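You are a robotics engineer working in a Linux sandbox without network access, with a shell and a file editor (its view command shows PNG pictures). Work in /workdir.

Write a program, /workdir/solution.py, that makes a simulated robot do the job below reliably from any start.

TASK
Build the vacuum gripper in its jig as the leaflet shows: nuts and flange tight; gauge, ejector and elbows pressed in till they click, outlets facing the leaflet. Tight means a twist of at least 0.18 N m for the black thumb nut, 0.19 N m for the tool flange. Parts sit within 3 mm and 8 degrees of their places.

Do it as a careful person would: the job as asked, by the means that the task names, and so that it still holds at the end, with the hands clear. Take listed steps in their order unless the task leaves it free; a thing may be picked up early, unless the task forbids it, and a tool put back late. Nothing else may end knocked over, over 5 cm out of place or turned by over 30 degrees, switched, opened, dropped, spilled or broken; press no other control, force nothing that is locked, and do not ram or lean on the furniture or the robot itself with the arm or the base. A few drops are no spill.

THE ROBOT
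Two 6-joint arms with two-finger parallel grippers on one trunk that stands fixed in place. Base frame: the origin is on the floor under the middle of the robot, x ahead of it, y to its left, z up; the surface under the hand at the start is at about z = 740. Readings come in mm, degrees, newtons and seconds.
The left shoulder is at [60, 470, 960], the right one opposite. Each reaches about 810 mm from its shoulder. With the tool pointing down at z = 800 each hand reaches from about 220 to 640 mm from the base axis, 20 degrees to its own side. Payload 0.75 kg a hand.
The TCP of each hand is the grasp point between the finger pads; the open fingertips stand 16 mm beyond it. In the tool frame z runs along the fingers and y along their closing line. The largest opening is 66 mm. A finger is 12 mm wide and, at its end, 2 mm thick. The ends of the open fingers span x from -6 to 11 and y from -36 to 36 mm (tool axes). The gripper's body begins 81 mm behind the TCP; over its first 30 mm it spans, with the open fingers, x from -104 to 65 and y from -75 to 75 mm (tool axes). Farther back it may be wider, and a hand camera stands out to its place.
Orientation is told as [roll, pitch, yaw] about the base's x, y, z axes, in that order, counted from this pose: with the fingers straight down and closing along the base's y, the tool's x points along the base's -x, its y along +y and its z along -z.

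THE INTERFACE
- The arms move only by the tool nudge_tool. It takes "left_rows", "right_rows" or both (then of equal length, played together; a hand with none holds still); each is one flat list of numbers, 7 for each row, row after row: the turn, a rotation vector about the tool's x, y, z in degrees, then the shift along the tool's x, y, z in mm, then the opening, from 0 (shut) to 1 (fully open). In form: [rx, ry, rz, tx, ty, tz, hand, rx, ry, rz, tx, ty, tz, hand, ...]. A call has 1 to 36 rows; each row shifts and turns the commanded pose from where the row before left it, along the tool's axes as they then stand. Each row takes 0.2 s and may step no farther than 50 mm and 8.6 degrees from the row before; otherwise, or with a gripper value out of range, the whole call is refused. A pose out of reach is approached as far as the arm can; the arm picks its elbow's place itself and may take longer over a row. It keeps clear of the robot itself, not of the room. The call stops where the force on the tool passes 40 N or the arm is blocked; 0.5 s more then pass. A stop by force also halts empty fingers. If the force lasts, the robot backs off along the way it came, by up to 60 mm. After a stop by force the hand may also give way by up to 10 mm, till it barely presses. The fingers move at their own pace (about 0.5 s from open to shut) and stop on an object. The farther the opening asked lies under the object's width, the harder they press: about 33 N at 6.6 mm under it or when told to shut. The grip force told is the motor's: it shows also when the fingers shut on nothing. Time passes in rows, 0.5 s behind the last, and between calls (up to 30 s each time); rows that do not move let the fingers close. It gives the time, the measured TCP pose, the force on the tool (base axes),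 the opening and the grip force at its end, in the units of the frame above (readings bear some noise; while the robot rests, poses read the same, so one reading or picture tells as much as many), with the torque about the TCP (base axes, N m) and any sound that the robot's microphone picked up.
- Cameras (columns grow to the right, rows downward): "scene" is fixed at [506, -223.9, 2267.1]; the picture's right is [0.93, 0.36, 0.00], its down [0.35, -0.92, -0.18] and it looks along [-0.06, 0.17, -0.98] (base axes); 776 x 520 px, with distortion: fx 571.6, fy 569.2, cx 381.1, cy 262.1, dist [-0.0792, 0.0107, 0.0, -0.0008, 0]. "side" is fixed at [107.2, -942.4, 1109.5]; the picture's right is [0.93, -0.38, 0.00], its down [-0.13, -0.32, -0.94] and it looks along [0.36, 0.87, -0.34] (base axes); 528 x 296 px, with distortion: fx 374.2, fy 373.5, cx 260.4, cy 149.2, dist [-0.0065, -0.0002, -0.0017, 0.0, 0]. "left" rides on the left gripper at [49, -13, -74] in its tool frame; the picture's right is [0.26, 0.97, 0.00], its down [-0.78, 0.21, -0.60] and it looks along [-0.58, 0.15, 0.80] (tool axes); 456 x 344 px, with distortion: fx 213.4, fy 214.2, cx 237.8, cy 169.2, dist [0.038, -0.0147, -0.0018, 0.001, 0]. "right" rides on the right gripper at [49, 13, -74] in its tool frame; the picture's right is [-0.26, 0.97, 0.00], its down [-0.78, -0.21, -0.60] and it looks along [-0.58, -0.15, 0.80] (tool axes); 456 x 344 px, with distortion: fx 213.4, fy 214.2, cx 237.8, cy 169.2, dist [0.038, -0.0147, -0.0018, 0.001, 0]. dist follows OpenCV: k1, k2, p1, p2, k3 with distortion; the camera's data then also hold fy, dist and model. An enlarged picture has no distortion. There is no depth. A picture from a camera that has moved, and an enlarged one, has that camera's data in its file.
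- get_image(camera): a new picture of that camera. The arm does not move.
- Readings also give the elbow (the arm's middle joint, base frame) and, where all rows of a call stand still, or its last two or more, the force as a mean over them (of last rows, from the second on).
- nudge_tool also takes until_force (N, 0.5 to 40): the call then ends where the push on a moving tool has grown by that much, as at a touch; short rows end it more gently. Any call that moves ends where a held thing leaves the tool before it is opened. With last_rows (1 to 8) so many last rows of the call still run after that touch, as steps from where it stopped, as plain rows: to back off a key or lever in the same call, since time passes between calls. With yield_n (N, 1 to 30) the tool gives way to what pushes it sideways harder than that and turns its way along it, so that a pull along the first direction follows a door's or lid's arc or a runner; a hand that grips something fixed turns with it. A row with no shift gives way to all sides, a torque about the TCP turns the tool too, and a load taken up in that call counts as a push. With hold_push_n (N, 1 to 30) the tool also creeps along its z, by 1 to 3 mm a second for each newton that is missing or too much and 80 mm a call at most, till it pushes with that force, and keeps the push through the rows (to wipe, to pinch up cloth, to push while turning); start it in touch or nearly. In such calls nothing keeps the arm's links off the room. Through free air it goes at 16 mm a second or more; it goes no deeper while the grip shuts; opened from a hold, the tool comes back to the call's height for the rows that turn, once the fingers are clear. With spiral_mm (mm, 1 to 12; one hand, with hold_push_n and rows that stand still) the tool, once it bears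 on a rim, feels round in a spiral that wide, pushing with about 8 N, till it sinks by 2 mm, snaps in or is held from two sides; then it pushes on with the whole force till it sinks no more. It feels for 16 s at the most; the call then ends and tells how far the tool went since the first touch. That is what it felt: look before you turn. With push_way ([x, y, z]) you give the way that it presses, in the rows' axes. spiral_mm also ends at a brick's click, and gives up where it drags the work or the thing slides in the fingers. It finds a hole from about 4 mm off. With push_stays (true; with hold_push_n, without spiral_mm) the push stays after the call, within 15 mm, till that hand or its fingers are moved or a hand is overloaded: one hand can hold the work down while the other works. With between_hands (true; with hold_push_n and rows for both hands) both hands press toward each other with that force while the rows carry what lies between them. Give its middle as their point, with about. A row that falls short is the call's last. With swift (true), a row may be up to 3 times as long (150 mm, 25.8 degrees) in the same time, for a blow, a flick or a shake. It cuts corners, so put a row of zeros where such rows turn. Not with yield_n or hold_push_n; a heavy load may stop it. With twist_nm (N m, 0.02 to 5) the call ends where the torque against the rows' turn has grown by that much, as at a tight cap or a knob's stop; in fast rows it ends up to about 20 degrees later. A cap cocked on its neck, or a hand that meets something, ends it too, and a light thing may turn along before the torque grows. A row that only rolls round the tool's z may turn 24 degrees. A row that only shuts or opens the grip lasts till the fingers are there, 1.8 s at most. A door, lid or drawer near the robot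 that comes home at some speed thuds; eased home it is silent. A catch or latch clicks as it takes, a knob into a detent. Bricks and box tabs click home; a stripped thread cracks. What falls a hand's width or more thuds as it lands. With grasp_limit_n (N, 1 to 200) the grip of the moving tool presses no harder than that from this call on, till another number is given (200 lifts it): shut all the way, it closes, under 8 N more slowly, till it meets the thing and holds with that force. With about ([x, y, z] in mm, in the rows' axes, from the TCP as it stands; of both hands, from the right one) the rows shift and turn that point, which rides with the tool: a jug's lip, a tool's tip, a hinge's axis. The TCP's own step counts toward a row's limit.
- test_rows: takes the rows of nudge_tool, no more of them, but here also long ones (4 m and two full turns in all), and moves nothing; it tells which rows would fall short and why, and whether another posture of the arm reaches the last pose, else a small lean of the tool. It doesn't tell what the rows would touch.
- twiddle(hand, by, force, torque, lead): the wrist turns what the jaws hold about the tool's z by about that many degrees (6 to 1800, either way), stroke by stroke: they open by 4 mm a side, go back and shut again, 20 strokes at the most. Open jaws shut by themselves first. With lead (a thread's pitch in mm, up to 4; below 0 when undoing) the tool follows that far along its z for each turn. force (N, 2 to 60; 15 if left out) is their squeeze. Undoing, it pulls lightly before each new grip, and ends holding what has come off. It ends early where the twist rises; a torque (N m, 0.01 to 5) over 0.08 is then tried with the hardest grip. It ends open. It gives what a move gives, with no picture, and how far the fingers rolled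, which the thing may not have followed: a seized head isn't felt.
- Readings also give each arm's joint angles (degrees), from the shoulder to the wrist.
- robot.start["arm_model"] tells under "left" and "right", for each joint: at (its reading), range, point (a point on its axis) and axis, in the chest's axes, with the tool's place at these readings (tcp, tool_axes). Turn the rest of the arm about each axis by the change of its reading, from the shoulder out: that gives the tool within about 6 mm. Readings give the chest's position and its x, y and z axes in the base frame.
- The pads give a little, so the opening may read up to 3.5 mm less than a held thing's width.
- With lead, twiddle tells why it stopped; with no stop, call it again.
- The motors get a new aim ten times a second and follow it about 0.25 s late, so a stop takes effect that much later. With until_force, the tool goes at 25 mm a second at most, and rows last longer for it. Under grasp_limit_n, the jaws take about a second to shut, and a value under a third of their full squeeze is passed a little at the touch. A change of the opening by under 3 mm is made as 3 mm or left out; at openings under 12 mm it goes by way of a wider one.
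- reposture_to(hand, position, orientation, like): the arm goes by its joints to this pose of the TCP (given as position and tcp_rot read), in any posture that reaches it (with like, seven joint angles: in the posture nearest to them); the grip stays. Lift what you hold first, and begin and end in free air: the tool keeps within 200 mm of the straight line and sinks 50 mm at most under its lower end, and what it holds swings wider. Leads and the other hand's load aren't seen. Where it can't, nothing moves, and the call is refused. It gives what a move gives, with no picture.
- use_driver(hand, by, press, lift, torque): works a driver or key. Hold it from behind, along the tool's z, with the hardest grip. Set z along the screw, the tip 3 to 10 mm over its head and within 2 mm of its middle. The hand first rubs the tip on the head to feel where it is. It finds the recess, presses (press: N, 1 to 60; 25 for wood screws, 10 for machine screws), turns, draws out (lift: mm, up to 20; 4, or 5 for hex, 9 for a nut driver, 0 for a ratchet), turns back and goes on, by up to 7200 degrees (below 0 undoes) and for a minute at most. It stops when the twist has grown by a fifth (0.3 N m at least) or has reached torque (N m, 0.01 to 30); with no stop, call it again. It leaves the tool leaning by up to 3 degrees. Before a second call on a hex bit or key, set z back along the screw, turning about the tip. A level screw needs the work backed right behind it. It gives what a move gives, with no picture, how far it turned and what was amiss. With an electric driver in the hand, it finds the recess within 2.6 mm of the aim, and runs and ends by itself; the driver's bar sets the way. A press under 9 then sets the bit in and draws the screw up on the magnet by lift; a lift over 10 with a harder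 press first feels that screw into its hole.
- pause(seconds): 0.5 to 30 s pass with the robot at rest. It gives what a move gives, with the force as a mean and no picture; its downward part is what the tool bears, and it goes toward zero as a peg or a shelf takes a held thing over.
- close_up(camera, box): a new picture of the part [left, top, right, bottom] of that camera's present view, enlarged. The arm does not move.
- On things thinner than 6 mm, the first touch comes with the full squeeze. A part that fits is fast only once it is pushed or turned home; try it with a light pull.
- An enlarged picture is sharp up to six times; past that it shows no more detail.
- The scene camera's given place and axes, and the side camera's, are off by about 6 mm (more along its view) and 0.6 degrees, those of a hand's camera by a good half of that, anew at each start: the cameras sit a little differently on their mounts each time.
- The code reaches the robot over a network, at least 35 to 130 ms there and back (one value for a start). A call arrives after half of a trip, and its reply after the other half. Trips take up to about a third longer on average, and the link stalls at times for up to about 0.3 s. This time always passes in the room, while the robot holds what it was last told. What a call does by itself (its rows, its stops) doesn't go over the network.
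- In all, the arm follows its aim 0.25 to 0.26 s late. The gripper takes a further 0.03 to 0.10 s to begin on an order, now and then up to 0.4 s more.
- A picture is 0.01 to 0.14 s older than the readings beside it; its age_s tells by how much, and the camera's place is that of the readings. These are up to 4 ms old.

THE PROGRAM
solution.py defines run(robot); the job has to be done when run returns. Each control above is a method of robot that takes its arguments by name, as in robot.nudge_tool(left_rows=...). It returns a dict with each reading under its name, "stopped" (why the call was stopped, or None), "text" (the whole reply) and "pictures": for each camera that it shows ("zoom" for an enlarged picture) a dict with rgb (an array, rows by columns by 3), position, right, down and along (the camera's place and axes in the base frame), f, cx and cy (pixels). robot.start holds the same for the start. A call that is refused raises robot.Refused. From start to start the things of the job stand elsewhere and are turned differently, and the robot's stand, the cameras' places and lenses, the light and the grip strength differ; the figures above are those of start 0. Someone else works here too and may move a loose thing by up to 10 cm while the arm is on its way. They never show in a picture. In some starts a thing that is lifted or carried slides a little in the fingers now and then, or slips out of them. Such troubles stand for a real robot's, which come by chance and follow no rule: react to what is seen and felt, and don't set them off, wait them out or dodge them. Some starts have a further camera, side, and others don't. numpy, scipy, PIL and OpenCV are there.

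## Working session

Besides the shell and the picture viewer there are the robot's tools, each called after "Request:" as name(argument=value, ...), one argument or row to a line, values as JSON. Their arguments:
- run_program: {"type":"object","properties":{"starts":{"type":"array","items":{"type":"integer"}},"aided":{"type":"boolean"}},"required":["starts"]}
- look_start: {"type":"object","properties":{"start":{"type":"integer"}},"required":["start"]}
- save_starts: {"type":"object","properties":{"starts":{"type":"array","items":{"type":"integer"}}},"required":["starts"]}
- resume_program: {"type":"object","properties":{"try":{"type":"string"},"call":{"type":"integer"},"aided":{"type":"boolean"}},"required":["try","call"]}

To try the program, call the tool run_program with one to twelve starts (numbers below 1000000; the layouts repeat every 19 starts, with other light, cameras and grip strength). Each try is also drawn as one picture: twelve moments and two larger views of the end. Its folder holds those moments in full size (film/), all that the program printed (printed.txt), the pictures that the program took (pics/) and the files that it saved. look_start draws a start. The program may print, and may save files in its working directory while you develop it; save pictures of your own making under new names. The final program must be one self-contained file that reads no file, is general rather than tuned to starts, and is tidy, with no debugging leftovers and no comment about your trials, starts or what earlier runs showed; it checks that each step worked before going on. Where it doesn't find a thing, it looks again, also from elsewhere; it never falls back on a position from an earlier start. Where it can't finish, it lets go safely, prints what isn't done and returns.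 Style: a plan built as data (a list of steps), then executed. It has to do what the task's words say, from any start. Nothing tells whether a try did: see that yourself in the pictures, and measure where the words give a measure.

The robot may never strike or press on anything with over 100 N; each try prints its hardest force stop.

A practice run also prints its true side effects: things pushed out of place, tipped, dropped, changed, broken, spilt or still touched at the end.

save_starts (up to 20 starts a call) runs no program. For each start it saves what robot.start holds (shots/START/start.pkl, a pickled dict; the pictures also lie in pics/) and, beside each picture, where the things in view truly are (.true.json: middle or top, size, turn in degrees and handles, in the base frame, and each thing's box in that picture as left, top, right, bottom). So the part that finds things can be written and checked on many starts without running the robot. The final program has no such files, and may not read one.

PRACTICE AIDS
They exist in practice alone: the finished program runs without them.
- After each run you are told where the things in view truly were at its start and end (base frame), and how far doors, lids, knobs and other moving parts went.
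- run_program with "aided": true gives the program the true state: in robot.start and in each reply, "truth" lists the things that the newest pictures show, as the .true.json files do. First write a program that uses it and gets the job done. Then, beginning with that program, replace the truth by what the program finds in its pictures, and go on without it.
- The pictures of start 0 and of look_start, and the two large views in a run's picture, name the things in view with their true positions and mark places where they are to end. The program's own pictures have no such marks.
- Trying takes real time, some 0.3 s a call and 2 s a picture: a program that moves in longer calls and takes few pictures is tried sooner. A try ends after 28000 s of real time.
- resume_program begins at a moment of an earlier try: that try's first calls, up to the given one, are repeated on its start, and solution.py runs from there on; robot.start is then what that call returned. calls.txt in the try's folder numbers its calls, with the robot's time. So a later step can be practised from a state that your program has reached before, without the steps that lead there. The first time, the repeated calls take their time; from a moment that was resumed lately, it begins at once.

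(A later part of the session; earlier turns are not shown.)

```bash
cd /workdir; cut -c1-200 runs/030_start0/out.txt | head -120
```

```text
STEP 0 look round  call 0 t 0 real 0
  survey c19 jig(421,56) hol(396,-288) bar(543,57) lea(757,-5) plu(259,485) plu(438,329) plu(318,198) plu(693,290) gau(261,-390) fla(324,102) eje(485,-177/89) elb(318,-502/89) elb(269,12/89) spr(540,5
  cal left 11 [-1.4  0.4 -0.8  4.4  0.3  0.8  0.6  3.6 -0.7  4.5  2.2  8.8 -0.2  0.5  0.5  0.   0.2] res 3.1
  cal right 11 [-0.3 -1.1  0.1  0.6  0.8  0.6  2.3  8.3 -4.6 -0.5  1.2  4.3 -0.1 -0.3 -0.2  0.2  0.3] res 3.2
STEP 1 make room  call 63 t 110 real 109
STEP 2 place the plunger at -45 mm  call 63 t 110 real 111
  hop c63 plunger left g23 lean 12/12 from [318. 198.   0.] to [421.  12.   8.] yaw -90
    #0 measure plunger 0.85 n224 [ 1.1 -1.6  0.5  0.2  0.1  0.1]
    lower c78 n4 reach_for left -1.2 [ 0.2 -1.1  1.2 -0.3  0.1 -0. ] F[-0.1  0.3  3.7] M[ 0.11  0.03 -0.13] w24.3
    #1 inspect plunger 0.83 n208 [ 0.  -0.1 -0.6 -0.4 -0.4 -0.1]
    held [ 1.6  1.   0.7  0.5 -0.6 -0.1] w8.7
    #2 inspect plunger 0.82 n208 [-0.1  0.1  0.   0.   0.  -0. ]
    held [ 1.5  0.9  0.8  0.5 -0.6 -0.2] w8.7
    #3 locate work 0.79 n53 [-1.  -0.4 -0.2 -0.2  0.  -0. ]
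    lower c103 n16 insert left 2.8 [-1.5  1.8 -2.8  0.1  0.6  0. ] F[ 3.5 -2.6  9.5] M[ 0.15  0.04 -0.13] w8.7
    #4 locate work 0.85 n67 [-0.2 -1.2 -0.5 -0.2  0.1 -0. ]
    #5 confirm plunger 0.79 n209 [-0.3  0.1  0.7  0.2  0.   0.1]
STEP 3 place the plunger at +45 mm  call 108 t 164 real 149
  hop c108 plunger left g0 lean 0/0 from [439. 330.  -0.] to [421. 102.   8.] yaw -90
    #6 measure plunger 0.93 n150 [ 0.1 -1.3  0.1 -0.1  0.2  0.1]
    lower c116 n3 reach_for left -1.1 [ 1.6 -0.6  1.1 -0.1 -0.1  0.1] F[-5.5  2.3  1.5] M[ 0.04  0.01 -0.11] w23.7
    #7 inspect plunger 0.74 n159 [ 0.3 -0.1 -0.2 -0.3 -0.6 -0.1]
    held [ 0.3 -1.   0.4 -0.8  0.2 -0.3] w8.7
    #8 inspect plunger 0.70 n159 [ 0.1  0.1 -0.2 -0.  -0.2  0. ]
    #9 inspect plunger 0.71 n159 [ 0.1  0.1 -0.1  0.  -0.2  0. ]
    held [ 0.2 -0.8  0.2 -0.6  0.2 -0.3] w8.7
    #10 locate work 0.87 n62 [ 0.1  0.  -0.8 -0.4 -0.2 -0.2]
    lower c146 n16 insert left 3.3 [-0.7  1.6 -3.3  0.7 -0.2 -0.1] F[ 4.6 -4.5 12.2] M[ 0.29  0.19 -0.03] w8.7
    #11 locate work 0.88 n129 [-0.2 -0.8 -0.1 -0.  -0.  -0.1]
    #12 confirm plunger 0.75 n156 [1.1 0.6 0.5 0.2 0.1 0. ]
STEP 4 place the plunger at -135 mm  call 151 t 211 real 192
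  hop c151 plunger left g50 lean 33/33 from [259. 485.  -0.] to [421. -78.   8.] yaw 89
    #13 measure plunger 0.91 n112 [ 1.8 -2.6  0.6 -0.4  0.   0.6]
    lower c161 n3 reach_for left -0.3 [ 0.4  1.1  0.3 -0.1 -0.1  0.3] F[1.4 1.2 2.8] M[-0.01  0.12  0.11] w23.7
    #14 inspect plunger 0.87 n83 [-0.2  0.4 -0.7  0.7 -0.   0.1]
    held [-0.1  1.1 -0.   0.5  0.3  0.4] w8.7
    #15 inspect plunger 0.86 n86 [ 0.   0.1 -0.2  0.1 -0.   0.1]
    held [-0.   1.  -0.2  0.4  0.2  0.5] w8.7
    #16 locate work 0.82 n17 [ 0.6  1.  -1.6  0.1  0.   0.1]
    lower c194 n20 insert left 4.7 [-0.7  2.7 -4.7  0.5  0.2  0.3] F[-1.2 -3.4  9.8] M[ 0.05  0.05 -0.01] w8.7
    #17 locate work 0.88 n32 [ 0.3 -1.1 -1.1  0.7 -0.1  0.2]
    #18 confirm plunger 0.91 n108 [ 0.1  0.5  2.4 -0.7  0.2 -0.2]
STEP 5 place the plunger at +135 mm  call 199 t 261 real 233
  hop c199 plunger left g61 lean 33/33 from [693. 290.  -0.] to [421. 192.   8.] yaw 0
    #19 measure plunger 0.94 n119 [-1.2 -0.9  0.7 -0.1  0.2  0. ]
    lower c209 n4 reach_for left -2.3 [ 0.3 -1.   2.3 -0.1 -0.5 -0.1] F[-12.2   4.4   1.1] M[-0.05 -0.01  0.  ] w23.7
    #20 inspect plunger 0.89 n82 [ 0.3  0.4 -0.8  0.7  0.3  0.1]
    held [ 0.3 -0.9 -0.1 -0.3 -0.3  0.3] w8.7
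    #21 inspect plunger 0.90 n83 [-0.1  0.1 -0.   0.   0.1 -0. ]
    held [ 0.2 -0.8 -0.1 -0.2 -0.2  0.3] w8.7
    #22 locate work 0.83 n36 [ 0.8 -0.4 -1.1 -0.3  0.3  0. ]
    lower c238 n15 insert left 4.5 [-1.   1.1 -4.5  0.8 -0.1 -0.2] F[-4.   2.4 10.8] M[ 0.07 -0.1   0.09] w8.7
    #23 locate work 0.74 n42 [ 0.4 -1.  -1.7 -0.2  0.4 -0. ]
    #24 confirm plunger 0.85 n121 [ 0.3  1.   1.2  0.1 -0.2  0.6]
STEP 6 place the spring at -45 mm  call 243 t 309 real 276
  hop c243 spring left g2 lean 12/12 from [531. 302.  -1.] to [421.  12.  51.] yaw 164
    #25 measure spring 0.99 n171 [-0.3 -1.7  0.5  0.  -0.  -0. ]
    lower c255 n3 reach_for left -1.8 [ 1.5 -0.   1.8 -0.1 -0.4 -0. ] F[-6.5  2.   1.9] M[-0.04  0.12  0.09] w34.8
    #26 inspect spring 0.79 n330 [ 0.   0.1  1.2 -0.4 -0.1 -0.1]
    held [-0.4  0.2  2.   0.2  0.4 -0.1] w20.1
    #27 inspect spring 0.88 n331 [ 0.   0.   0.2 -0.1  0.  -0.1]
    held [-0.4  0.2  2.3  0.2  0.3 -0.2] w20.1
    #28 locate work 0.89 n89 [ 0.5 -0.7  0.2  0.3  0.4  0.1]
    lower c273 n7 insert left 51.3 [ -1.2   2.  -51.3   0.2   0.2  -0.1] F[ 4.3 -7.2  9.9] M[ 0.08  0.01 -0.09] w19.8
    #29 inspect spring 0.88 n317 [-0.1  0.   0.   0.8  1.2 -0.1]
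    held [ 0.1  0.   2.3 -0.2 -1.  -0.2] w19.8
    #30 locate work 0.82 n91 [ 0.4 -0.4 -0.1  0.4  0.4  0.1]
    lower c286 n7 insert left 51.6 [ -0.9   0.2 -51.6   0.5   0.    0.2] F[-5.9  9.2  5.1] M[ 0.04 -0.19 -0.04] w19.8
    #31 inspect spring 0.87 n316 [ 0.   0.   0.   0.1  0.1 -0.1]
    held [ 0.1  0.   2.4 -0.3 -1.2 -0.4] w19.8
    lower c300 n10 insert left 51.4 [ -0.2   1.  -51.4   0.4   0.5  -0. ] F[-3.5  4.   7.9] M[ 0.03 -0.12 -0.09] w19.8
    #32 inspect spring 0.89 n302 [-0.1  0.  -0.1  0.5  1.5 -0.1]
    held [ 0.7  0.   2.3 -0.4 -2.8 -0.5] w19.8
    lower c331 n23 insert left -0.7 [ 1.  -0.1  0.7 -0.1  0.  -0.2] F[-3.2  4.5  2.2] M[ 0.08  0.06 -0.05] w19.8
    #33 locate work 0.82 n109 [ 0.3 -0.3  0.5  0.2  0.5  0.1]
    #34 confirm spring 1.00 n103 [-1.5 -0.2 -0.3  0.1 -1.3 -0. ]
STEP 7 place the spring at +45 mm  call 336 t 393 real 358
  hop c336 spring left g0 lean 0/0 from [432. 554.  -1.] to [421. 102.  51.] yaw -90
    #35 measure spring 0.91 n249 [ 0.1 -3.4  0.  -0.4 -0.1  0. ]
    lower c349 n3 reach_for left -0.9 [ 1.3 -0.2  0.9 -0.  -0.2 -0. ] F[-2.   0.4  2.8] M[-0.01  0.07  0.09] w34.8
    #36 inspect spring 0.83 n346 [ 0.  -0.4  0.3 -0.4  0.2 -0.2]
    held [-0.4  0.2  0.8  0.3  0.2 -0.1] w19.5
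    #37 inspect spring 0.80 n346 [ 0.   0.  -0.2  0.   0.1 -0.2]
    held [-0.5  0.3  0.7  0.3  0.2 -0.3] w19.5
    #38 locate work 0.87 n76 [-0.5  0.9 -1.  -0.1  0.5 -0.1]
    lower c389 n24 insert left -0.6 [ 0.1  0.3  0.6 -0.3  0.6  0. ] F[ 1.7 -0.4  2.2] M[ 0.11  0.03 -0.01] w18.9
    #39 locate work 0.93 n110 [-0.2 -0.3 -0.3  0.1 -0.1  0. ]
    #40 confirm spring 0.95 n189 [ 0.8  0.3  1.6 -1.7 -0.7 -0. ]
STEP 8 place the spring at -135 mm  call 394 t 460 real 407
  hop c394 spring left g6 lean 33/33 from [541. 506.  -1.] to [421. -78.  51.] yaw 149
    #41 measure spring 0.90 n191 [-0.5 -3.4 -0.8  0.2 -0.1 -0. ]
    lower c405 n3 reach_for left -1.3 [-0.2  0.4  1.3 -0.1  0.2 -0.4] F[2.1 0.9 1.8] M[ 0.05  0.15 -0.02] w34.8
    #42 inspect spring 0.94 n270 [ 0.1  0.1  0.2 -0.3  0.2 -0.1]
    held [ 0.7  0.2  1.7  0.3  0.5 -0.6] w18.6
    #43 inspect spring 0.94 n273 [-0.   0.1  0.2 -0.1 -0.   0.1]
    held [ 0.8  0.1  1.9  0.4  0.5 -0.5] w18.6
    #44 locate work 0.90 n20 [ 0.4 -0.1 -1.6  0.1  0.   0.2]
    lower c443 n25 insert left -0.2 [-0.4  0.2  0.2  0.  -0.   0.2] F[ 1.2 -0.3  3.3] M[ 0.14  0.06 -0.05] w18.6
    #45 locate work 0.93 n41 [ 0.2 -1.  -0.6  0.2  0.3  0.2]
    #46 confirm spring 0.81 n145 [ 0.8 -0.1  0.5  0.   0.  -0. ]
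STEP 9 place the spring at +135 mm  call 448 t 521 real 459
  hop c448 spring left g0 lean 0/0 from [314. 367.  -1.] to [421. 192.  51.] yaw -90
    #47 measure spring 0.93 n238 [ 1.7 -2.8  1.3 -0.   0.1  0. ]
    lower c459 n2 reach_for left -0.1 [ 0.3  0.7  0.1 -0.1  0.1 -0.1] F[2.9 0.8 3.6] M[ 0.03  0.09 -0.06] w34.8
    #48 inspect spring 0.79 n346 [-0.8  0.2  0.8 -0.4 -1.2  0.1]
    held [ 0.5 -0.   1.1 -0.1 -1.5  0.1] w18.9
    #49 inspect spring 0.85 n346 [-0.  -0.1 -0.4 -0.   0.4  0.1]
    held [ 0.7 -0.1  0.8 -0.5 -1.5  0.2] w18.9
    #50 locate work 0.88 n112 [-0.6  0.2  0.   0.1  0.3 -0. ]
    lower c492 n25 insert left -0.8 [ 0.5 -0.7  0.8 -0.6 -0.  -0. ] F[-0.5  1.1  3. ] M[ 0.13  0.03 -0.12] w18.9
    #51 locate work 0.83 n151 [-0.   0.1 -0.  -0.1 -0.  -0. ]
    #52 confirm spring 0.86 n184 [-0.2  0.8  3.  -2.1 -0.2 -0. ]
!!! place the spring at +135 mm: the spring does not sit in its place ['perform', 'place', 'confirm'] call 497
  survey c514 jig(421,56) hol(396,-288) bar(543,57) lea(757,-5) gau(261,-390) fla(324,102) eje(485,-177/89) elb(318,-502/89) elb(269,13/89) nut(238,-91) nut(546,-378) nut(329,-138) nut(603,-379)
!!! place the spring at +135 mm: no spring was found ['perform', 'place'] call 514
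  survey c529 jig(421,56) hol(396,-288) bar(543,57) lea(757,-5) gau(261,-390) fla(324,102) eje(485,-177/89) elb(269,13/89) elb(318,-502/89) nut(238,-91) nut(546,-378) nut(329,-138) nut(603,-379)
!!! place the spring at +135 mm: no spring was found ['perform', 'place'] call 529
  survey c544 jig(421,56) hol(396,-288) bar(543,57) lea(757,-5) gau(261,-390) fla(324,102) eje(485,-177/89) elb(318,-502/89) elb(269,13/89) nut(238,-91) nut(546,-378) nut(329,-138) nut(603,-379)
!!! place the spring at +135 mm: no spring was found ['perform', 'place'] call 544
  survey c559 jig(421,56) hol(396,-288) bar(543,57) lea(757,-5) gau(261,-390) fla(324,102) eje(485,-177/89) elb(318,-502/89) elb(269,13/89) nut(238,-91) nut(329,-138) nut(546,-378) nut(603,-379)
```

```bash
cd /workdir; awk '/STEP 10 /,0' runs/030_start9/out.txt | grep -v "nudge_tool\] stopped: the tw" | cut -c1-330 | head -90; tail -1 runs/030_start9/out.txt
```

```text
STEP 10 place the bar at +0 mm  call 472 t 548 real 473
  pull left 12 [573.  31.   0.] [593. 230.  -0.]
    #53 measure bar 0.99 n105 [-0.5  1.7  0.5  0.1  0.1 -0.1]
    lower c480 n3 reach_for left -0.7 [ 2.1 -1.5  0.7 -0.1 -0.5 -0.1] F[-11.    4.8   2.4] M[0.01 0.08 0.  ] w53.8
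    lower c488 n3 pull left 4.1 [ 1.1  2.  -4.1 -0.8  0.1  0.2] F[-1.7  0.4  5.6] M[-0.29  0.22 -0.37] w39.6
  hop c491 bar left g2 lean 12/12 from [593. 232.   1.] to [476.  58.  68.] yaw 0
    #54 measure bar 1.00 n256 [-1.9 -2.8  0.7 -0.2  0.1 -0.3]
    lower c503 n5 reach_for left -4.3 [ 2.7 -0.9  4.3 -0.5 -0.6  0.1] F[-11.8   4.6   2.4] M[-0.03 -0.01  0.11] w53.8
    #55 inspect bar 0.99 n199 [ 0.1  0.  -0.4 -0.  -0.3 -0.1]
    held [ 0.1 -0.2 -0.  -0.2 -0.1 -0.1] w39.9
    #56 inspect bar 0.99 n200 [ 0.   0.  -0.1 -0.  -0.1  0. ]
    held [ 0.1 -0.2 -0.1 -0.2 -0.3 -0. ] w39.9
    #57 locate work 1.00 n10 [ 0.1 -0.   0.  -0.  -0.   0.1]
    lower c530 n13 insert left 21.2 [ -1.    1.  -21.2   0.1   0.6  -0.1] F[ 7.2 -5.7  6.4] M[0.3  0.01 0.15] w39.9
    #58 inspect bar 0.98 n199 [ 0.   0.   0.   0.1  0.1 -0. ]
    held [ 0.1 -0.1 -0.1 -0.  -0.2 -0.1] w39.9
    #59 locate work 1.00 n9 [-0.6  0.5  0.2  0.1  0.   0.1]
    lower c542 n4 insert left 40.9 [ -0.2   0.8 -40.9   0.3   0.3  -0.2] F[-10.6   9.2  -4.4] M[0.04 0.04 0.06] w39.9
    #60 inspect bar 0.99 n201 [-0.  -0.  -0.   0.  -0.1 -0. ]
    held [ 0.1 -0.2 -0.1 -0.  -0.2 -0.1] w39.9
    lower c556 n6 insert left 37.1 [ -1.    1.4 -37.1   0.1   0.4  -0. ] F[ 8.6 -7.7  5.7] M[0.27 0.13 0.  ] w39.9
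    #61 inspect bar 0.99 n195 [ 0.   0.1  0.1 -0.   0.1  0. ]
    held [ 0.1 -0.1 -0.1 -0.  -0.1 -0. ] w39.9
    lower c575 n12 insert left 33.2 [ -0.6   1.3 -33.2   0.3   0.4  -0.1] F[0.1 1.  7.6] M[-0.02 -0.09 -0.09] w39.9
    #62 inspect bar 0.98 n181 [ 0.   0.1 -0.   4.9 -0.1  0.2]
    held [ 0.1  0.9 -0.1  4.9 -0.2  0.1] w39.9
    lower c608 n25 insert left 3.1 [-1.3  1.6 -3.1  0.5  0.5 -0.2] F[ 5.5 -5.2  9.6] M[ 0.21  0.16 -0.14] w39.9
    #63 locate work 0.84 n31 [ 0.3 -0.3  0.7 -0.2 -0.  -0. ]
    #64 confirm bar 1.00 n233 [ 0.6  0.9  0.8 -0.2  0.3  0.2]
STEP 11 place the nut at -45 mm  call 613 t 673 real 599
  hop c613 nut left g3 lean 22/22 from [358.  24.   0.] to [475.  13.  97.] yaw -45
    #65 measure nut 0.81 n268 [ 1.1  0.7  0.4 -0.  -0.   0. ]
    lower c623 n3 reach_for left 0.2 [-0.3 -0.4 -0.2 -0.2 -0.1  0. ] F[-4.4  4.7  4.1] M[0.04 0.06 0.  ] w41.9
    #66 inspect nut 0.87 n225 [ 0.1 -1.1 -0.5 -0.4 -0.3 -0. ]
    held [ 1.4  0.2 -0.   0.4 -0.4  0.2] w26.7
    #67 inspect nut 0.92 n225 [ 0.2 -0.1 -0.2 -0.  -0.3 -0. ]
    held [ 1.6  0.3 -0.2  0.6 -0.7  0.2] w26.7
    #68 locate work 0.88 n128 [ 0.1  0.1  0.7  0.  -0.3  0.2]
    lower c647 n13 insert left 2.7 [-0.2  0.7 -2.7 -0.1  0.5 -0.3] F[-0.5  0.5  6.2] M[-0.19 -0.08 -0.08] w26.7
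    #69 locate work 0.88 n162 [ 0.2 -0.6  0.7  0.  -0.2  0.1]
    #70 confirm nut 0.79 n266 [-0.5  0.1  0.7 -0.1 -0.1 -0. ]
STEP 12 tighten the nut at -45 mm  call 652 t 712 real 628
    #71 locate work 0.94 n173 [-0.2 -0.7  0.3  0.1 -0.6  0. ]
    [845 nudge_tool] stopped in row 8 (left hand): the torque grew by the amount asked; the commanded pose is now the measured one
    screw left 22 120.0 total 2179 119:0.11 119:0.10 119:0.09 119:0.05 119:0.08 119:0.11 120:0.07 120:0.11 120:0.07 119:0.04 119:0.10 120:0.14 119:0.08 120:0.12 119:0.07 120:0.09 119:0.06 119:0.13 31s:-0.23 0.37 0.24 0.43
    #72 locate work 0.90 n176 [-0.6 -0.6  0.6  0.1 -0.5 -0.3]
    #73 confirm nut 0.88 n259 [-0.5  1.2  0.9  0.3  0.2  0. ]
STEP 13 place the nut at +45 mm  call 853 t 1099 real 939
  hop c853 nut right g5 lean 33/33 from [ 343. -198.    0.] to [477. 103.  97.] yaw 59
    #74 measure nut 0.81 n269 [ 0.2  0.4  1.  -0.1 -0.   0. ]
    lower c864 n3 reach_for left 0.0 [ 0.1 -0.3 -0.   0.3  0.  -0.2] F[-5.4 -2.7  3.2] M[0.05 0.04 0.11] w41.9
    #75 inspect nut 0.92 n233 [-0.9  1.3 -1.1  0.2 -0.3 -0. ]
    held [ 1.1  0.2 -1.  -0.1 -0.3 -0. ] w26.7
    #76 inspect nut 0.92 n233 [ 0.2  0.3 -0.4  0.2 -0.1 -0. ]
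    held [ 1.5  0.1 -1.4 -0.1 -0.5 -0. ] w26.7
    #77 locate work 0.93 n92 [ 0.4  0.6  0.7  0.2 -0.2 -0.4]
    lower c893 n16 insert left 3.0 [-0.7 -0.9 -3.  -0.4  0.2  0. ] F[7.1 7.8 6.8] M[-0.1   0.06 -0.05] w26.7
    #78 locate work 0.83 n126 [ 0.4  0.5  0.5  0.3 -0.2 -0.2]
    #79 confirm nut 0.82 n268 [-0.3  0.1  0.2 -0.3 -0.  -0. ]
STEP 14 tighten the nut at +45 mm  call 898 t 1154 real 977
    #80 locate work 0.95 n119 [ 0.   0.5  0.3 -0.1 -0.4 -0.4]
    [963 nudge_tool] stopped in row 32 (left hand): the torque grew by the amount asked; the commanded pose is now the measured one
    screw left 0 325.0 total 2173 324:0.15 325:0.08 325:0.14 324:0.14 324:0.10 324:0.12 227s:-0.36 0.40 0.48
    #81 locate work 0.98 n113 [-0.9 -0.1  0.7 -0.1 -0.5  0.1]
    #82 confirm nut 0.90 n248 [-0.4  0.2  1.5  0.3 -0.4  0. ]
STEP 15 place the nut at -135 mm  call 970 t 1356 real 1153
  hop c970 nut right g1 lean 12/12 from [ 378. -252.    0.] to [474. -77.  97.] yaw 14
    #83 measure nut 0.83 n246 [ 0.4  2.   0.6 -0.  -0.  -0. ]
    lower c982 n3 reach_for left 0.3 [-1.3 -1.5 -0.3 -0.4 -0.  -0.4] F[-2.9 -1.4  2.4] M[-0.08  0.06 -0.03] w41.9
    #84 inspect nut 0.71 n231 [ 0.4 -0.  -0.1 -0.   0.2  0.1]
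    held [-1.2  0.3  0.4  0.1  0.3 -0.2] w26.4
    #85 inspect nut 0.73 n231 [-0.1 -0.  -0.  -0.1  0.1  0.1]
    held [-1.3  0.2  0.4  0.   0.4 -0.1] w26.4
    #86 locate work 0.85 n121 [ 0.5  0.  -0.6  0.2 -0.   0.3]
    lower c1011 n14 insert left 4.4 [-1.1 -0.4 -4.4  0.4  0.6  0. ] F[ 0.5 -1.2 11. ] M[-0.4   0.11  0.03] w26.4
    #87 locate work 0.91 n160 [ 1.4  0.1 -0.4  0.2 -0.3  0.4]
    #88 confirm nut 0.87 n248 [-0.9 -0.3  1.8  0.   0.2  0. ]
STEP 16 tighten the nut at -135 mm  call 1016 t 1405 real 1194
    #89 locate work 0.98 n100 [ 0.8 -0.1 -0.2  0.5 -0.3  0.3]
    [1071 nudge_tool] stopped in row 4 (right hand): the torque grew by the amount asked; the commanded pose is now the measured one
    screw right 0 320.0 total 2178 319:0.14 319:0.12 319:0.09 320:0.07 319:0.08 320:0.10 262s:-0.41 0.45
    #90 locate work 0.92 n100 [ 0.  -0.1 -0.3  0.3 -0.5  0.2]
    #91 confirm nut 0.85 n247 [-1.4 -0.5  2.4 -0.4  0.5 -0. ]
!!! tighten the nut at -135 mm: the nut is not home ['perform', 'tighten'] call 1077
  survey c1090 jig(476,58) hol(495,-288) lea(823,171) eje(303,-396/89) gau(382,-57) fla(672,-106) nut(722,-286) elb(310,-306/89) elb(593,-409/90)
    #92 locate work 0.93 n96 [ 0.3 -0.  -0.4  0.5 -0.4  0.3]
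    [1103 nudge_tool] stopped in row 2 (right hand): the torque grew by the amount asked; the commanded pose is now the measured one
    screw right 0 325.0 total 361 361s:-0.41 0.43
    #93 locate work 0.92 n96 [ 0.2  0.1 -0.7  0.4 -0.4  0.2]
    #94 confirm nut 0.84 n248 [-1.1 -0.3  2.2  0.1  0.1  0. ]
END call 1212 t 1784 real 1606
```

```bash
cd /workdir; ls; wc -l src/*.py dev/*.py
```

```text
dev
mont.py
pics
runs
shots
solution.py
src
start0
    88 src/a_frames.py
   183 src/b_shapes.py
   218 src/c_vision.py
   245 src/d_survey.py
   378 src/e_arm.py
   165 src/f_planner.py
   152 src/g_cell.py
    70 src/h_routes.py
   293 src/i_builder.py
    30 src/j_run.py
    13 dev/bed.py
    30 dev/cal1.py
    26 dev/cal2.py
    26 dev/cal3.py
    21 dev/det.py
    34 dev/dims.py
    51 dev/dry.py
    14 dev/dry0.py
    22 dev/dv.py
    80 dev/edge0.py
    25 dev/kin0.py
    10 dev/lay.py
    55 dev/lib0.py
    30 dev/meas.py
    22 dev/mos.py
    24 dev/off.py
    19 dev/plt.py
    71 dev/rig.py
    97 dev/rig2.py
     8 dev/sh.py
  2500 total
```

```bash
cd /workdir; cat src/a_frames.py src/b_shapes.py
```

```text
"""Builds the vacuum gripper of the leaflet in its jig.

The scene camera maps the bench. Each arm is then calibrated against the jig with its hand
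camera, and every part is measured again before it is gripped, in the fingers and in its place.
Lengths are in mm and angles in degrees. The world frame is the base frame raised to the bench top.
"""
import itertools
from dataclasses import dataclass, field
from functools import lru_cache

import cv2
import numpy as np
from scipy.optimize import least_squares
from scipy.spatial import ConvexHull
from scipy.spatial.transform import Rotation

BENCH = np.array([0.0, 0.0, 740.0])
UP = np.array([0.0, 0.0, 1.0])


class Trouble(Exception):
    """A step did not go as planned and may be tried again."""


# ---------------------------------------------------------------------------- poses

def pose(rotation=np.eye(3), position=(0, 0, 0)):
    T = np.eye(4)
    T[:3, :3], T[:3, 3] = rotation, position
    return T


def shift(x=0.0, y=0.0, z=0.0):
    return pose(position=(x, y, z))


def turn(axis, degrees):
    """The turn about one axis; an array of angles gives a stack of poses."""
    angle = np.radians(degrees)
    i, j = {'x': (1, 2), 'y': (2, 0), 'z': (0, 1)}[axis]
    T = np.tile(np.eye(4), np.shape(angle) + (1, 1))
    T[..., i, i] = T[..., j, j] = np.cos(angle)
    T[..., j, i], T[..., i, j] = np.sin(angle), -np.sin(angle)
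    return T


inverse = np.linalg.inv


def carry(T, points):
    return np.asarray(points, float) @ T[:3, :3].T + T[:3, 3]


def from_twist(twist):
    """The pose for a shift and a rotation vector."""
    return pose(cv2.Rodrigues(np.radians(twist[3:]))[0], twist[:3])


def to_twist(T):
    return np.r_[T[:3, 3], Rotation.from_matrix(T[:3, :3]).as_rotvec(degrees=True)]


def between(A, B, share):
    return A @ from_twist(share * to_twist(inverse(A) @ B))


def heading(vector):
    return np.degrees(np.arctan2(vector[1], vector[0]))


def wrap(degrees, period=360.0):
    return (degrees + period / 2) % period - period / 2


def tilt(T):
    return np.degrees(np.arccos(np.clip(T[2, 2], -1, 1)))


def norm(vectors):
    return np.linalg.norm(vectors, axis=-1)


def unit(vectors):
    return vectors / (norm(vectors)[..., None] + 1e-9)


DOWN = turn('y', 180)

# ---------------------------------------------------------------------------- shapes

BEIGE = (180, 168, 146)
BLACK, DARK, GREY, LIGHT, WHITE = (35, 35, 35), (80, 80, 83), (150, 152, 156), (220, 220, 218), (240, 242, 248)
METAL = (225, 225, 222)
GREEN, BLUE, ORANGE, BRASS = (150, 200, 70), (55, 95, 190), (245, 135, 70), (205, 160, 75)
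NAVY, BROWN = (20, 35, 90), (70, 50, 15)


class Solid:
    """A convex body. Its steep faces look darker; those of bare metal mirror the bench."""

    def __init__(self, corners, colour):
        self.corners, self.colour = np.array(corners, float), colour
        self.top, self.side = np.array(colour, float), 0.72 * np.array(BEIGE if colour == METAL else colour)
        hull = ConvexHull(self.corners)
        planes = np.unique(hull.equations.round(5) + 0.0, axis=0)
        self.normals, self.offsets = planes[:, :3], -planes[:, 3]
        self.edge_ends, self.edge_normals = [], []
        for face, neighbours in enumerate(hull.neighbors):
            for k, other in enumerate(neighbours):
                normals = hull.equations[[face, other], :3]
                if other > face and normals[0] @ normals[1] < 0.9999:
                    self.edge_ends.append(self.corners[np.delete(hull.simplices[face], k)])
                    self.edge_normals.append(normals)

    def moved(self, T):
        return Solid(carry(T, self.corners), self.colour)


def box(xs, ys, zs, colour):
    return Solid(list(itertools.product(xs, ys, zs)), colour)


def drum(diameter, zs, colour, at=(0, 0), top=None, sides=24):
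    """An upright cylinder, or a cone if it has another diameter at the top."""
    angles = np.arange(sides) * 2 * np.pi / sides
    ring = np.c_[np.cos(angles), np.sin(angles)] / (1 + np.cos(np.pi / sides))
    ends = zip((diameter, top or diameter), zs)
    return Solid(np.vstack([np.c_[ring * size + at, np.full(sides, z)] for size, z in ends]), colour)


def spot(diameter, z, colour, at=(0, 0)):
    """A hole or a round mark on a level face."""
    return drum(diameter, (z - 0.05, z + 0.05), colour, at)


class Shape:
    """A rigid group of solids."""

    def __init__(self, *solids):
        self.solids = solids
        self.bodies = [s for s in solids if np.ptp(s.corners, axis=0).min() > 0.2]
        self.centres = np.array([s.corners.mean(0) for s in solids])
        self.radii = np.array([norm(s.corners - c).max() for s, c in zip(solids, self.centres)])
        self.corners = np.vstack([s.corners for s in solids])
        self.middle = (self.corners.min(0) + self.corners.max(0)) / 2
        self.radius = norm(self.corners - self.middle).max()
        self.edge_ends = np.vstack([s.edge_ends for s in solids])
        self.edge_normals = np.vstack([s.edge_normals for s in solids])
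        self.edge_sharp = self.edge_normals.prod(1).sum(1) < 0.8
        dots = np.vstack([np.linspace(a, b, int(norm(b - a) / 8) + 2) for a, b in self.edge_ends])
        self.skin = dots[np.unique(np.round(dots / 8), axis=0, return_index=True)[1]]


@dataclass(eq=False)
class Thing:
    kind: str
    shape: Shape
    T: np.ndarray

    @property
    def middle(self):
        return carry(self.T, self.shape.middle)

    def at(self, T):
        return Thing(self.kind, self.shape, T)


NESTS = (135, 45, -45, -135)


def jig_shape():
    solids = [box((-40, 40), (-200, 200), (0, 8), DARK)]
    solids += [spot(9, 8.6, LIGHT, at) for at in itertools.product((-27, 27), (-186, 186))]
    for y in NESTS:
        solids += [drum(50.2, (8, 13.4), GREY, (0, y)), spot(43, 13.4, DARK, (0, y))]
        profile = ((22.5, 8), (31.5, 8), (31.5, 35), (25.5, 35), (22.5, 32))
        solids += [Solid([(x, y + side * u, z) for x in (-15.6, 15.6) for u, z in profile], GREY) for side in (-1, 1)]
    return Shape(*solids)


def bar_shape():
    solids = [box((-20, 20), (-195, 195), (0, 20), METAL), spot(28, 20, BLUE, (0, 90)), spot(28, 20, ORANGE, (0, -90))]
    solids += [spot(11 if y in NESTS else 10.3, 20.05, BLACK, (0, y)) for y in (*NESTS, 177, 90, 0, -90, -177)]
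    return Shape(*solids)


def stem(colour):
    return drum(7, (0, 2), colour, top=9.8), drum(9.8, (2, 12), colour)


def outlet(diameter, xs, z, colour):
    return drum(diameter, xs, colour).moved(shift(z=z) @ turn('y', 90))


SHAPES = {
    'jig': jig_shape(),
    'bar': bar_shape(),
    'holder': Shape(box((-80, 80), (-100, 100), (0, 16), DARK)),
    'leaflet': Shape(Solid([(x, y, z) for y in (-211, 211) for x, z in ((0, 0), (150, 262), (185, 0))], LIGHT)),
    'plunger': Shape(drum(42, (0, 8), BLACK, top=26), drum(22, (8, 20), BLACK), box((-21.8, 21.8), (-21.8, 21.8), (20.4, 27.5), GREEN),
                     drum(9.8, (27.5, 92), GREY), drum(9.8, (92, 97), GREY, top=4.4)),
    'spring': Shape(drum(20.6, (1, 29.5), BLUE), spot(11.5, 29.5, NAVY)),
    'nut': Shape(drum(16.4, (0, 2), BRASS), drum(27.2, (2, 14), BLACK), spot(16.4, 14, BRASS), spot(10.4, 14.05, BROWN)),
    'flange': Shape(*stem(GREY), drum(26, (12, 40), METAL), drum(49.4, (40, 52), METAL)),
    'gauge': Shape(*stem(BRASS), drum(17, (12, 26), BRASS), drum(39.5, (26.5, 45.7), BLUE), spot(34, 45.7, WHITE)),
    'ejector': Shape(*stem(BRASS), box((-17.8, 17.8), (-9.8, 9.8), (12.2, 39.8), ORANGE), outlet(14, (17.8, 39.8), 28, WHITE)),
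    'elbow': Shape(*stem(BRASS), drum(17.8, (12, 35), GREY), drum(17.8, (35, 38), GREY, top=12),
                   outlet(14.8, (0, 22), 29, GREY), outlet(12.4, (22, 25.8), 29, BLUE)),
}


def resting(kind, *angles, axis='x'):
    """The poses of a part that rests on the bench, with its middle over the origin, tipped by these angles."""
    shape, tipped = SHAPES[kind], [turn(axis, angle) for angle in angles]
    return [shift(*-carry(T, shape.middle)[:2], -carry(T, shape.corners)[:, 2].min()) @ T for T in tipped]


# How many of each part there are, how many turns about its axis leave it alike and how it can rest.
COUNTS = {'plunger': 4, 'spring': 4, 'nut': 4, 'flange': 1, 'gauge': 1, 'ejector': 1, 'elbow': 2, 'bar': 1}
FOLDS = {'plunger': 4, 'spring': 24, 'nut': 24, 'flange': 24, 'gauge': 24, 'ejector': 1, 'elbow': 1, 'bar': 1}
RESTS = {'plunger': resting('plunger', 0, 90, 105), 'spring': resting('spring', 0, 90), 'nut': resting('nut', 0, 90, 180),
         'flange': resting('flange', 0, 62, 180), 'gauge': resting('gauge', 0, 90, 60, 180),
         'ejector': resting('ejector', 90, -90, 180) + resting('ejector', -90, axis='y'),
         'elbow': resting('elbow', 90, -90), 'bar': resting('bar', 0)}
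BODY = Thing('robot', Shape(box((-200, 175), (-640, 640), (0, 94), BLACK),
                            *(drum(180, (94, 260), BLACK, (60, y), sides=12) for y in (-470, 470))), np.eye(4))

# Sections of a finger in the hand's frame, from the tip back: z, least x, most x, inner y, outer y.
FINGER = np.array([(15.95, -1.94, 8.1, 0.0, 1.45), (-10.0, -10.9, 13.2, 2.45, 13.2), (-22.0, -15.5, 18.0, 3.4, 19.0),
                   (-36.0, -26.0, 27.0, 4.5, 25.0), (-70.0, -22.0, 20.0, 7.0, 26.5)])
TIP = np.array([2.8, 0.0, 16.0])


@lru_cache(maxsize=64)
def finger_shape(width, first, last):
    pairs = zip(FINGER[first:last], FINGER[first + 1:])
    return Shape(*(Solid([(x, side * (width / 2 + y), s[0]) for s in pair for x in s[1:3] for y in s[3:]], BLACK)
                   for pair in pairs for side in (-1, 1)))


def fingers(hand, width, first=0, last=4):
    return Thing('fingers', finger_shape(round(width, 1), first, last), hand)


@lru_cache(maxsize=None)
def gripper_balls(width):
    """Balls (x, y, z, radius) in the hand's frame that fill the fingers and, with a margin, the gripper and the wrist."""
    balls, sections = [], FINGER[::-1]
    for z in (15, 11, 6, 0, -7, -15, -24, -35, -48, -60):
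        low, high, inner, outer = (np.interp(z, sections[:, 0], sections[:, k]) for k in range(1, 5))
        radius = (outer - inner) / 2
        for x in np.linspace(low + radius, high - radius, 4):
            balls += [(x, side * (width / 2 + inner + radius), z, radius) for side in (-1, 1)]
    balls += [(x, y, -85, 20) for x in (-22, 10) for y in range(-63, 64, 18)]
    balls += [(50, y, -76, 20) for y in (-13, 13)]
    balls += [(x, 0, z, 30) for x, z in ((-55, -122), (-80, -114), (-98, -105))]
    balls += [(-8, 0, z, 49) for z in (-125, -165, -205)]
    return np.array(balls, float)


def clearance(centres, radii, things, limit=60.0):
    """How far balls stay from the things at least, up to the limit."""
    least = limit
    for thing in things:
        near = norm(centres - thing.middle) - radii < thing.shape.radius + least
        if near.any():
            local = carry(inverse(thing.T), centres[near])
            for solid in thing.shape.bodies:
                least = min(least, ((local @ solid.normals.T - solid.offsets).max(1) - radii[near]).min())
    return least
```

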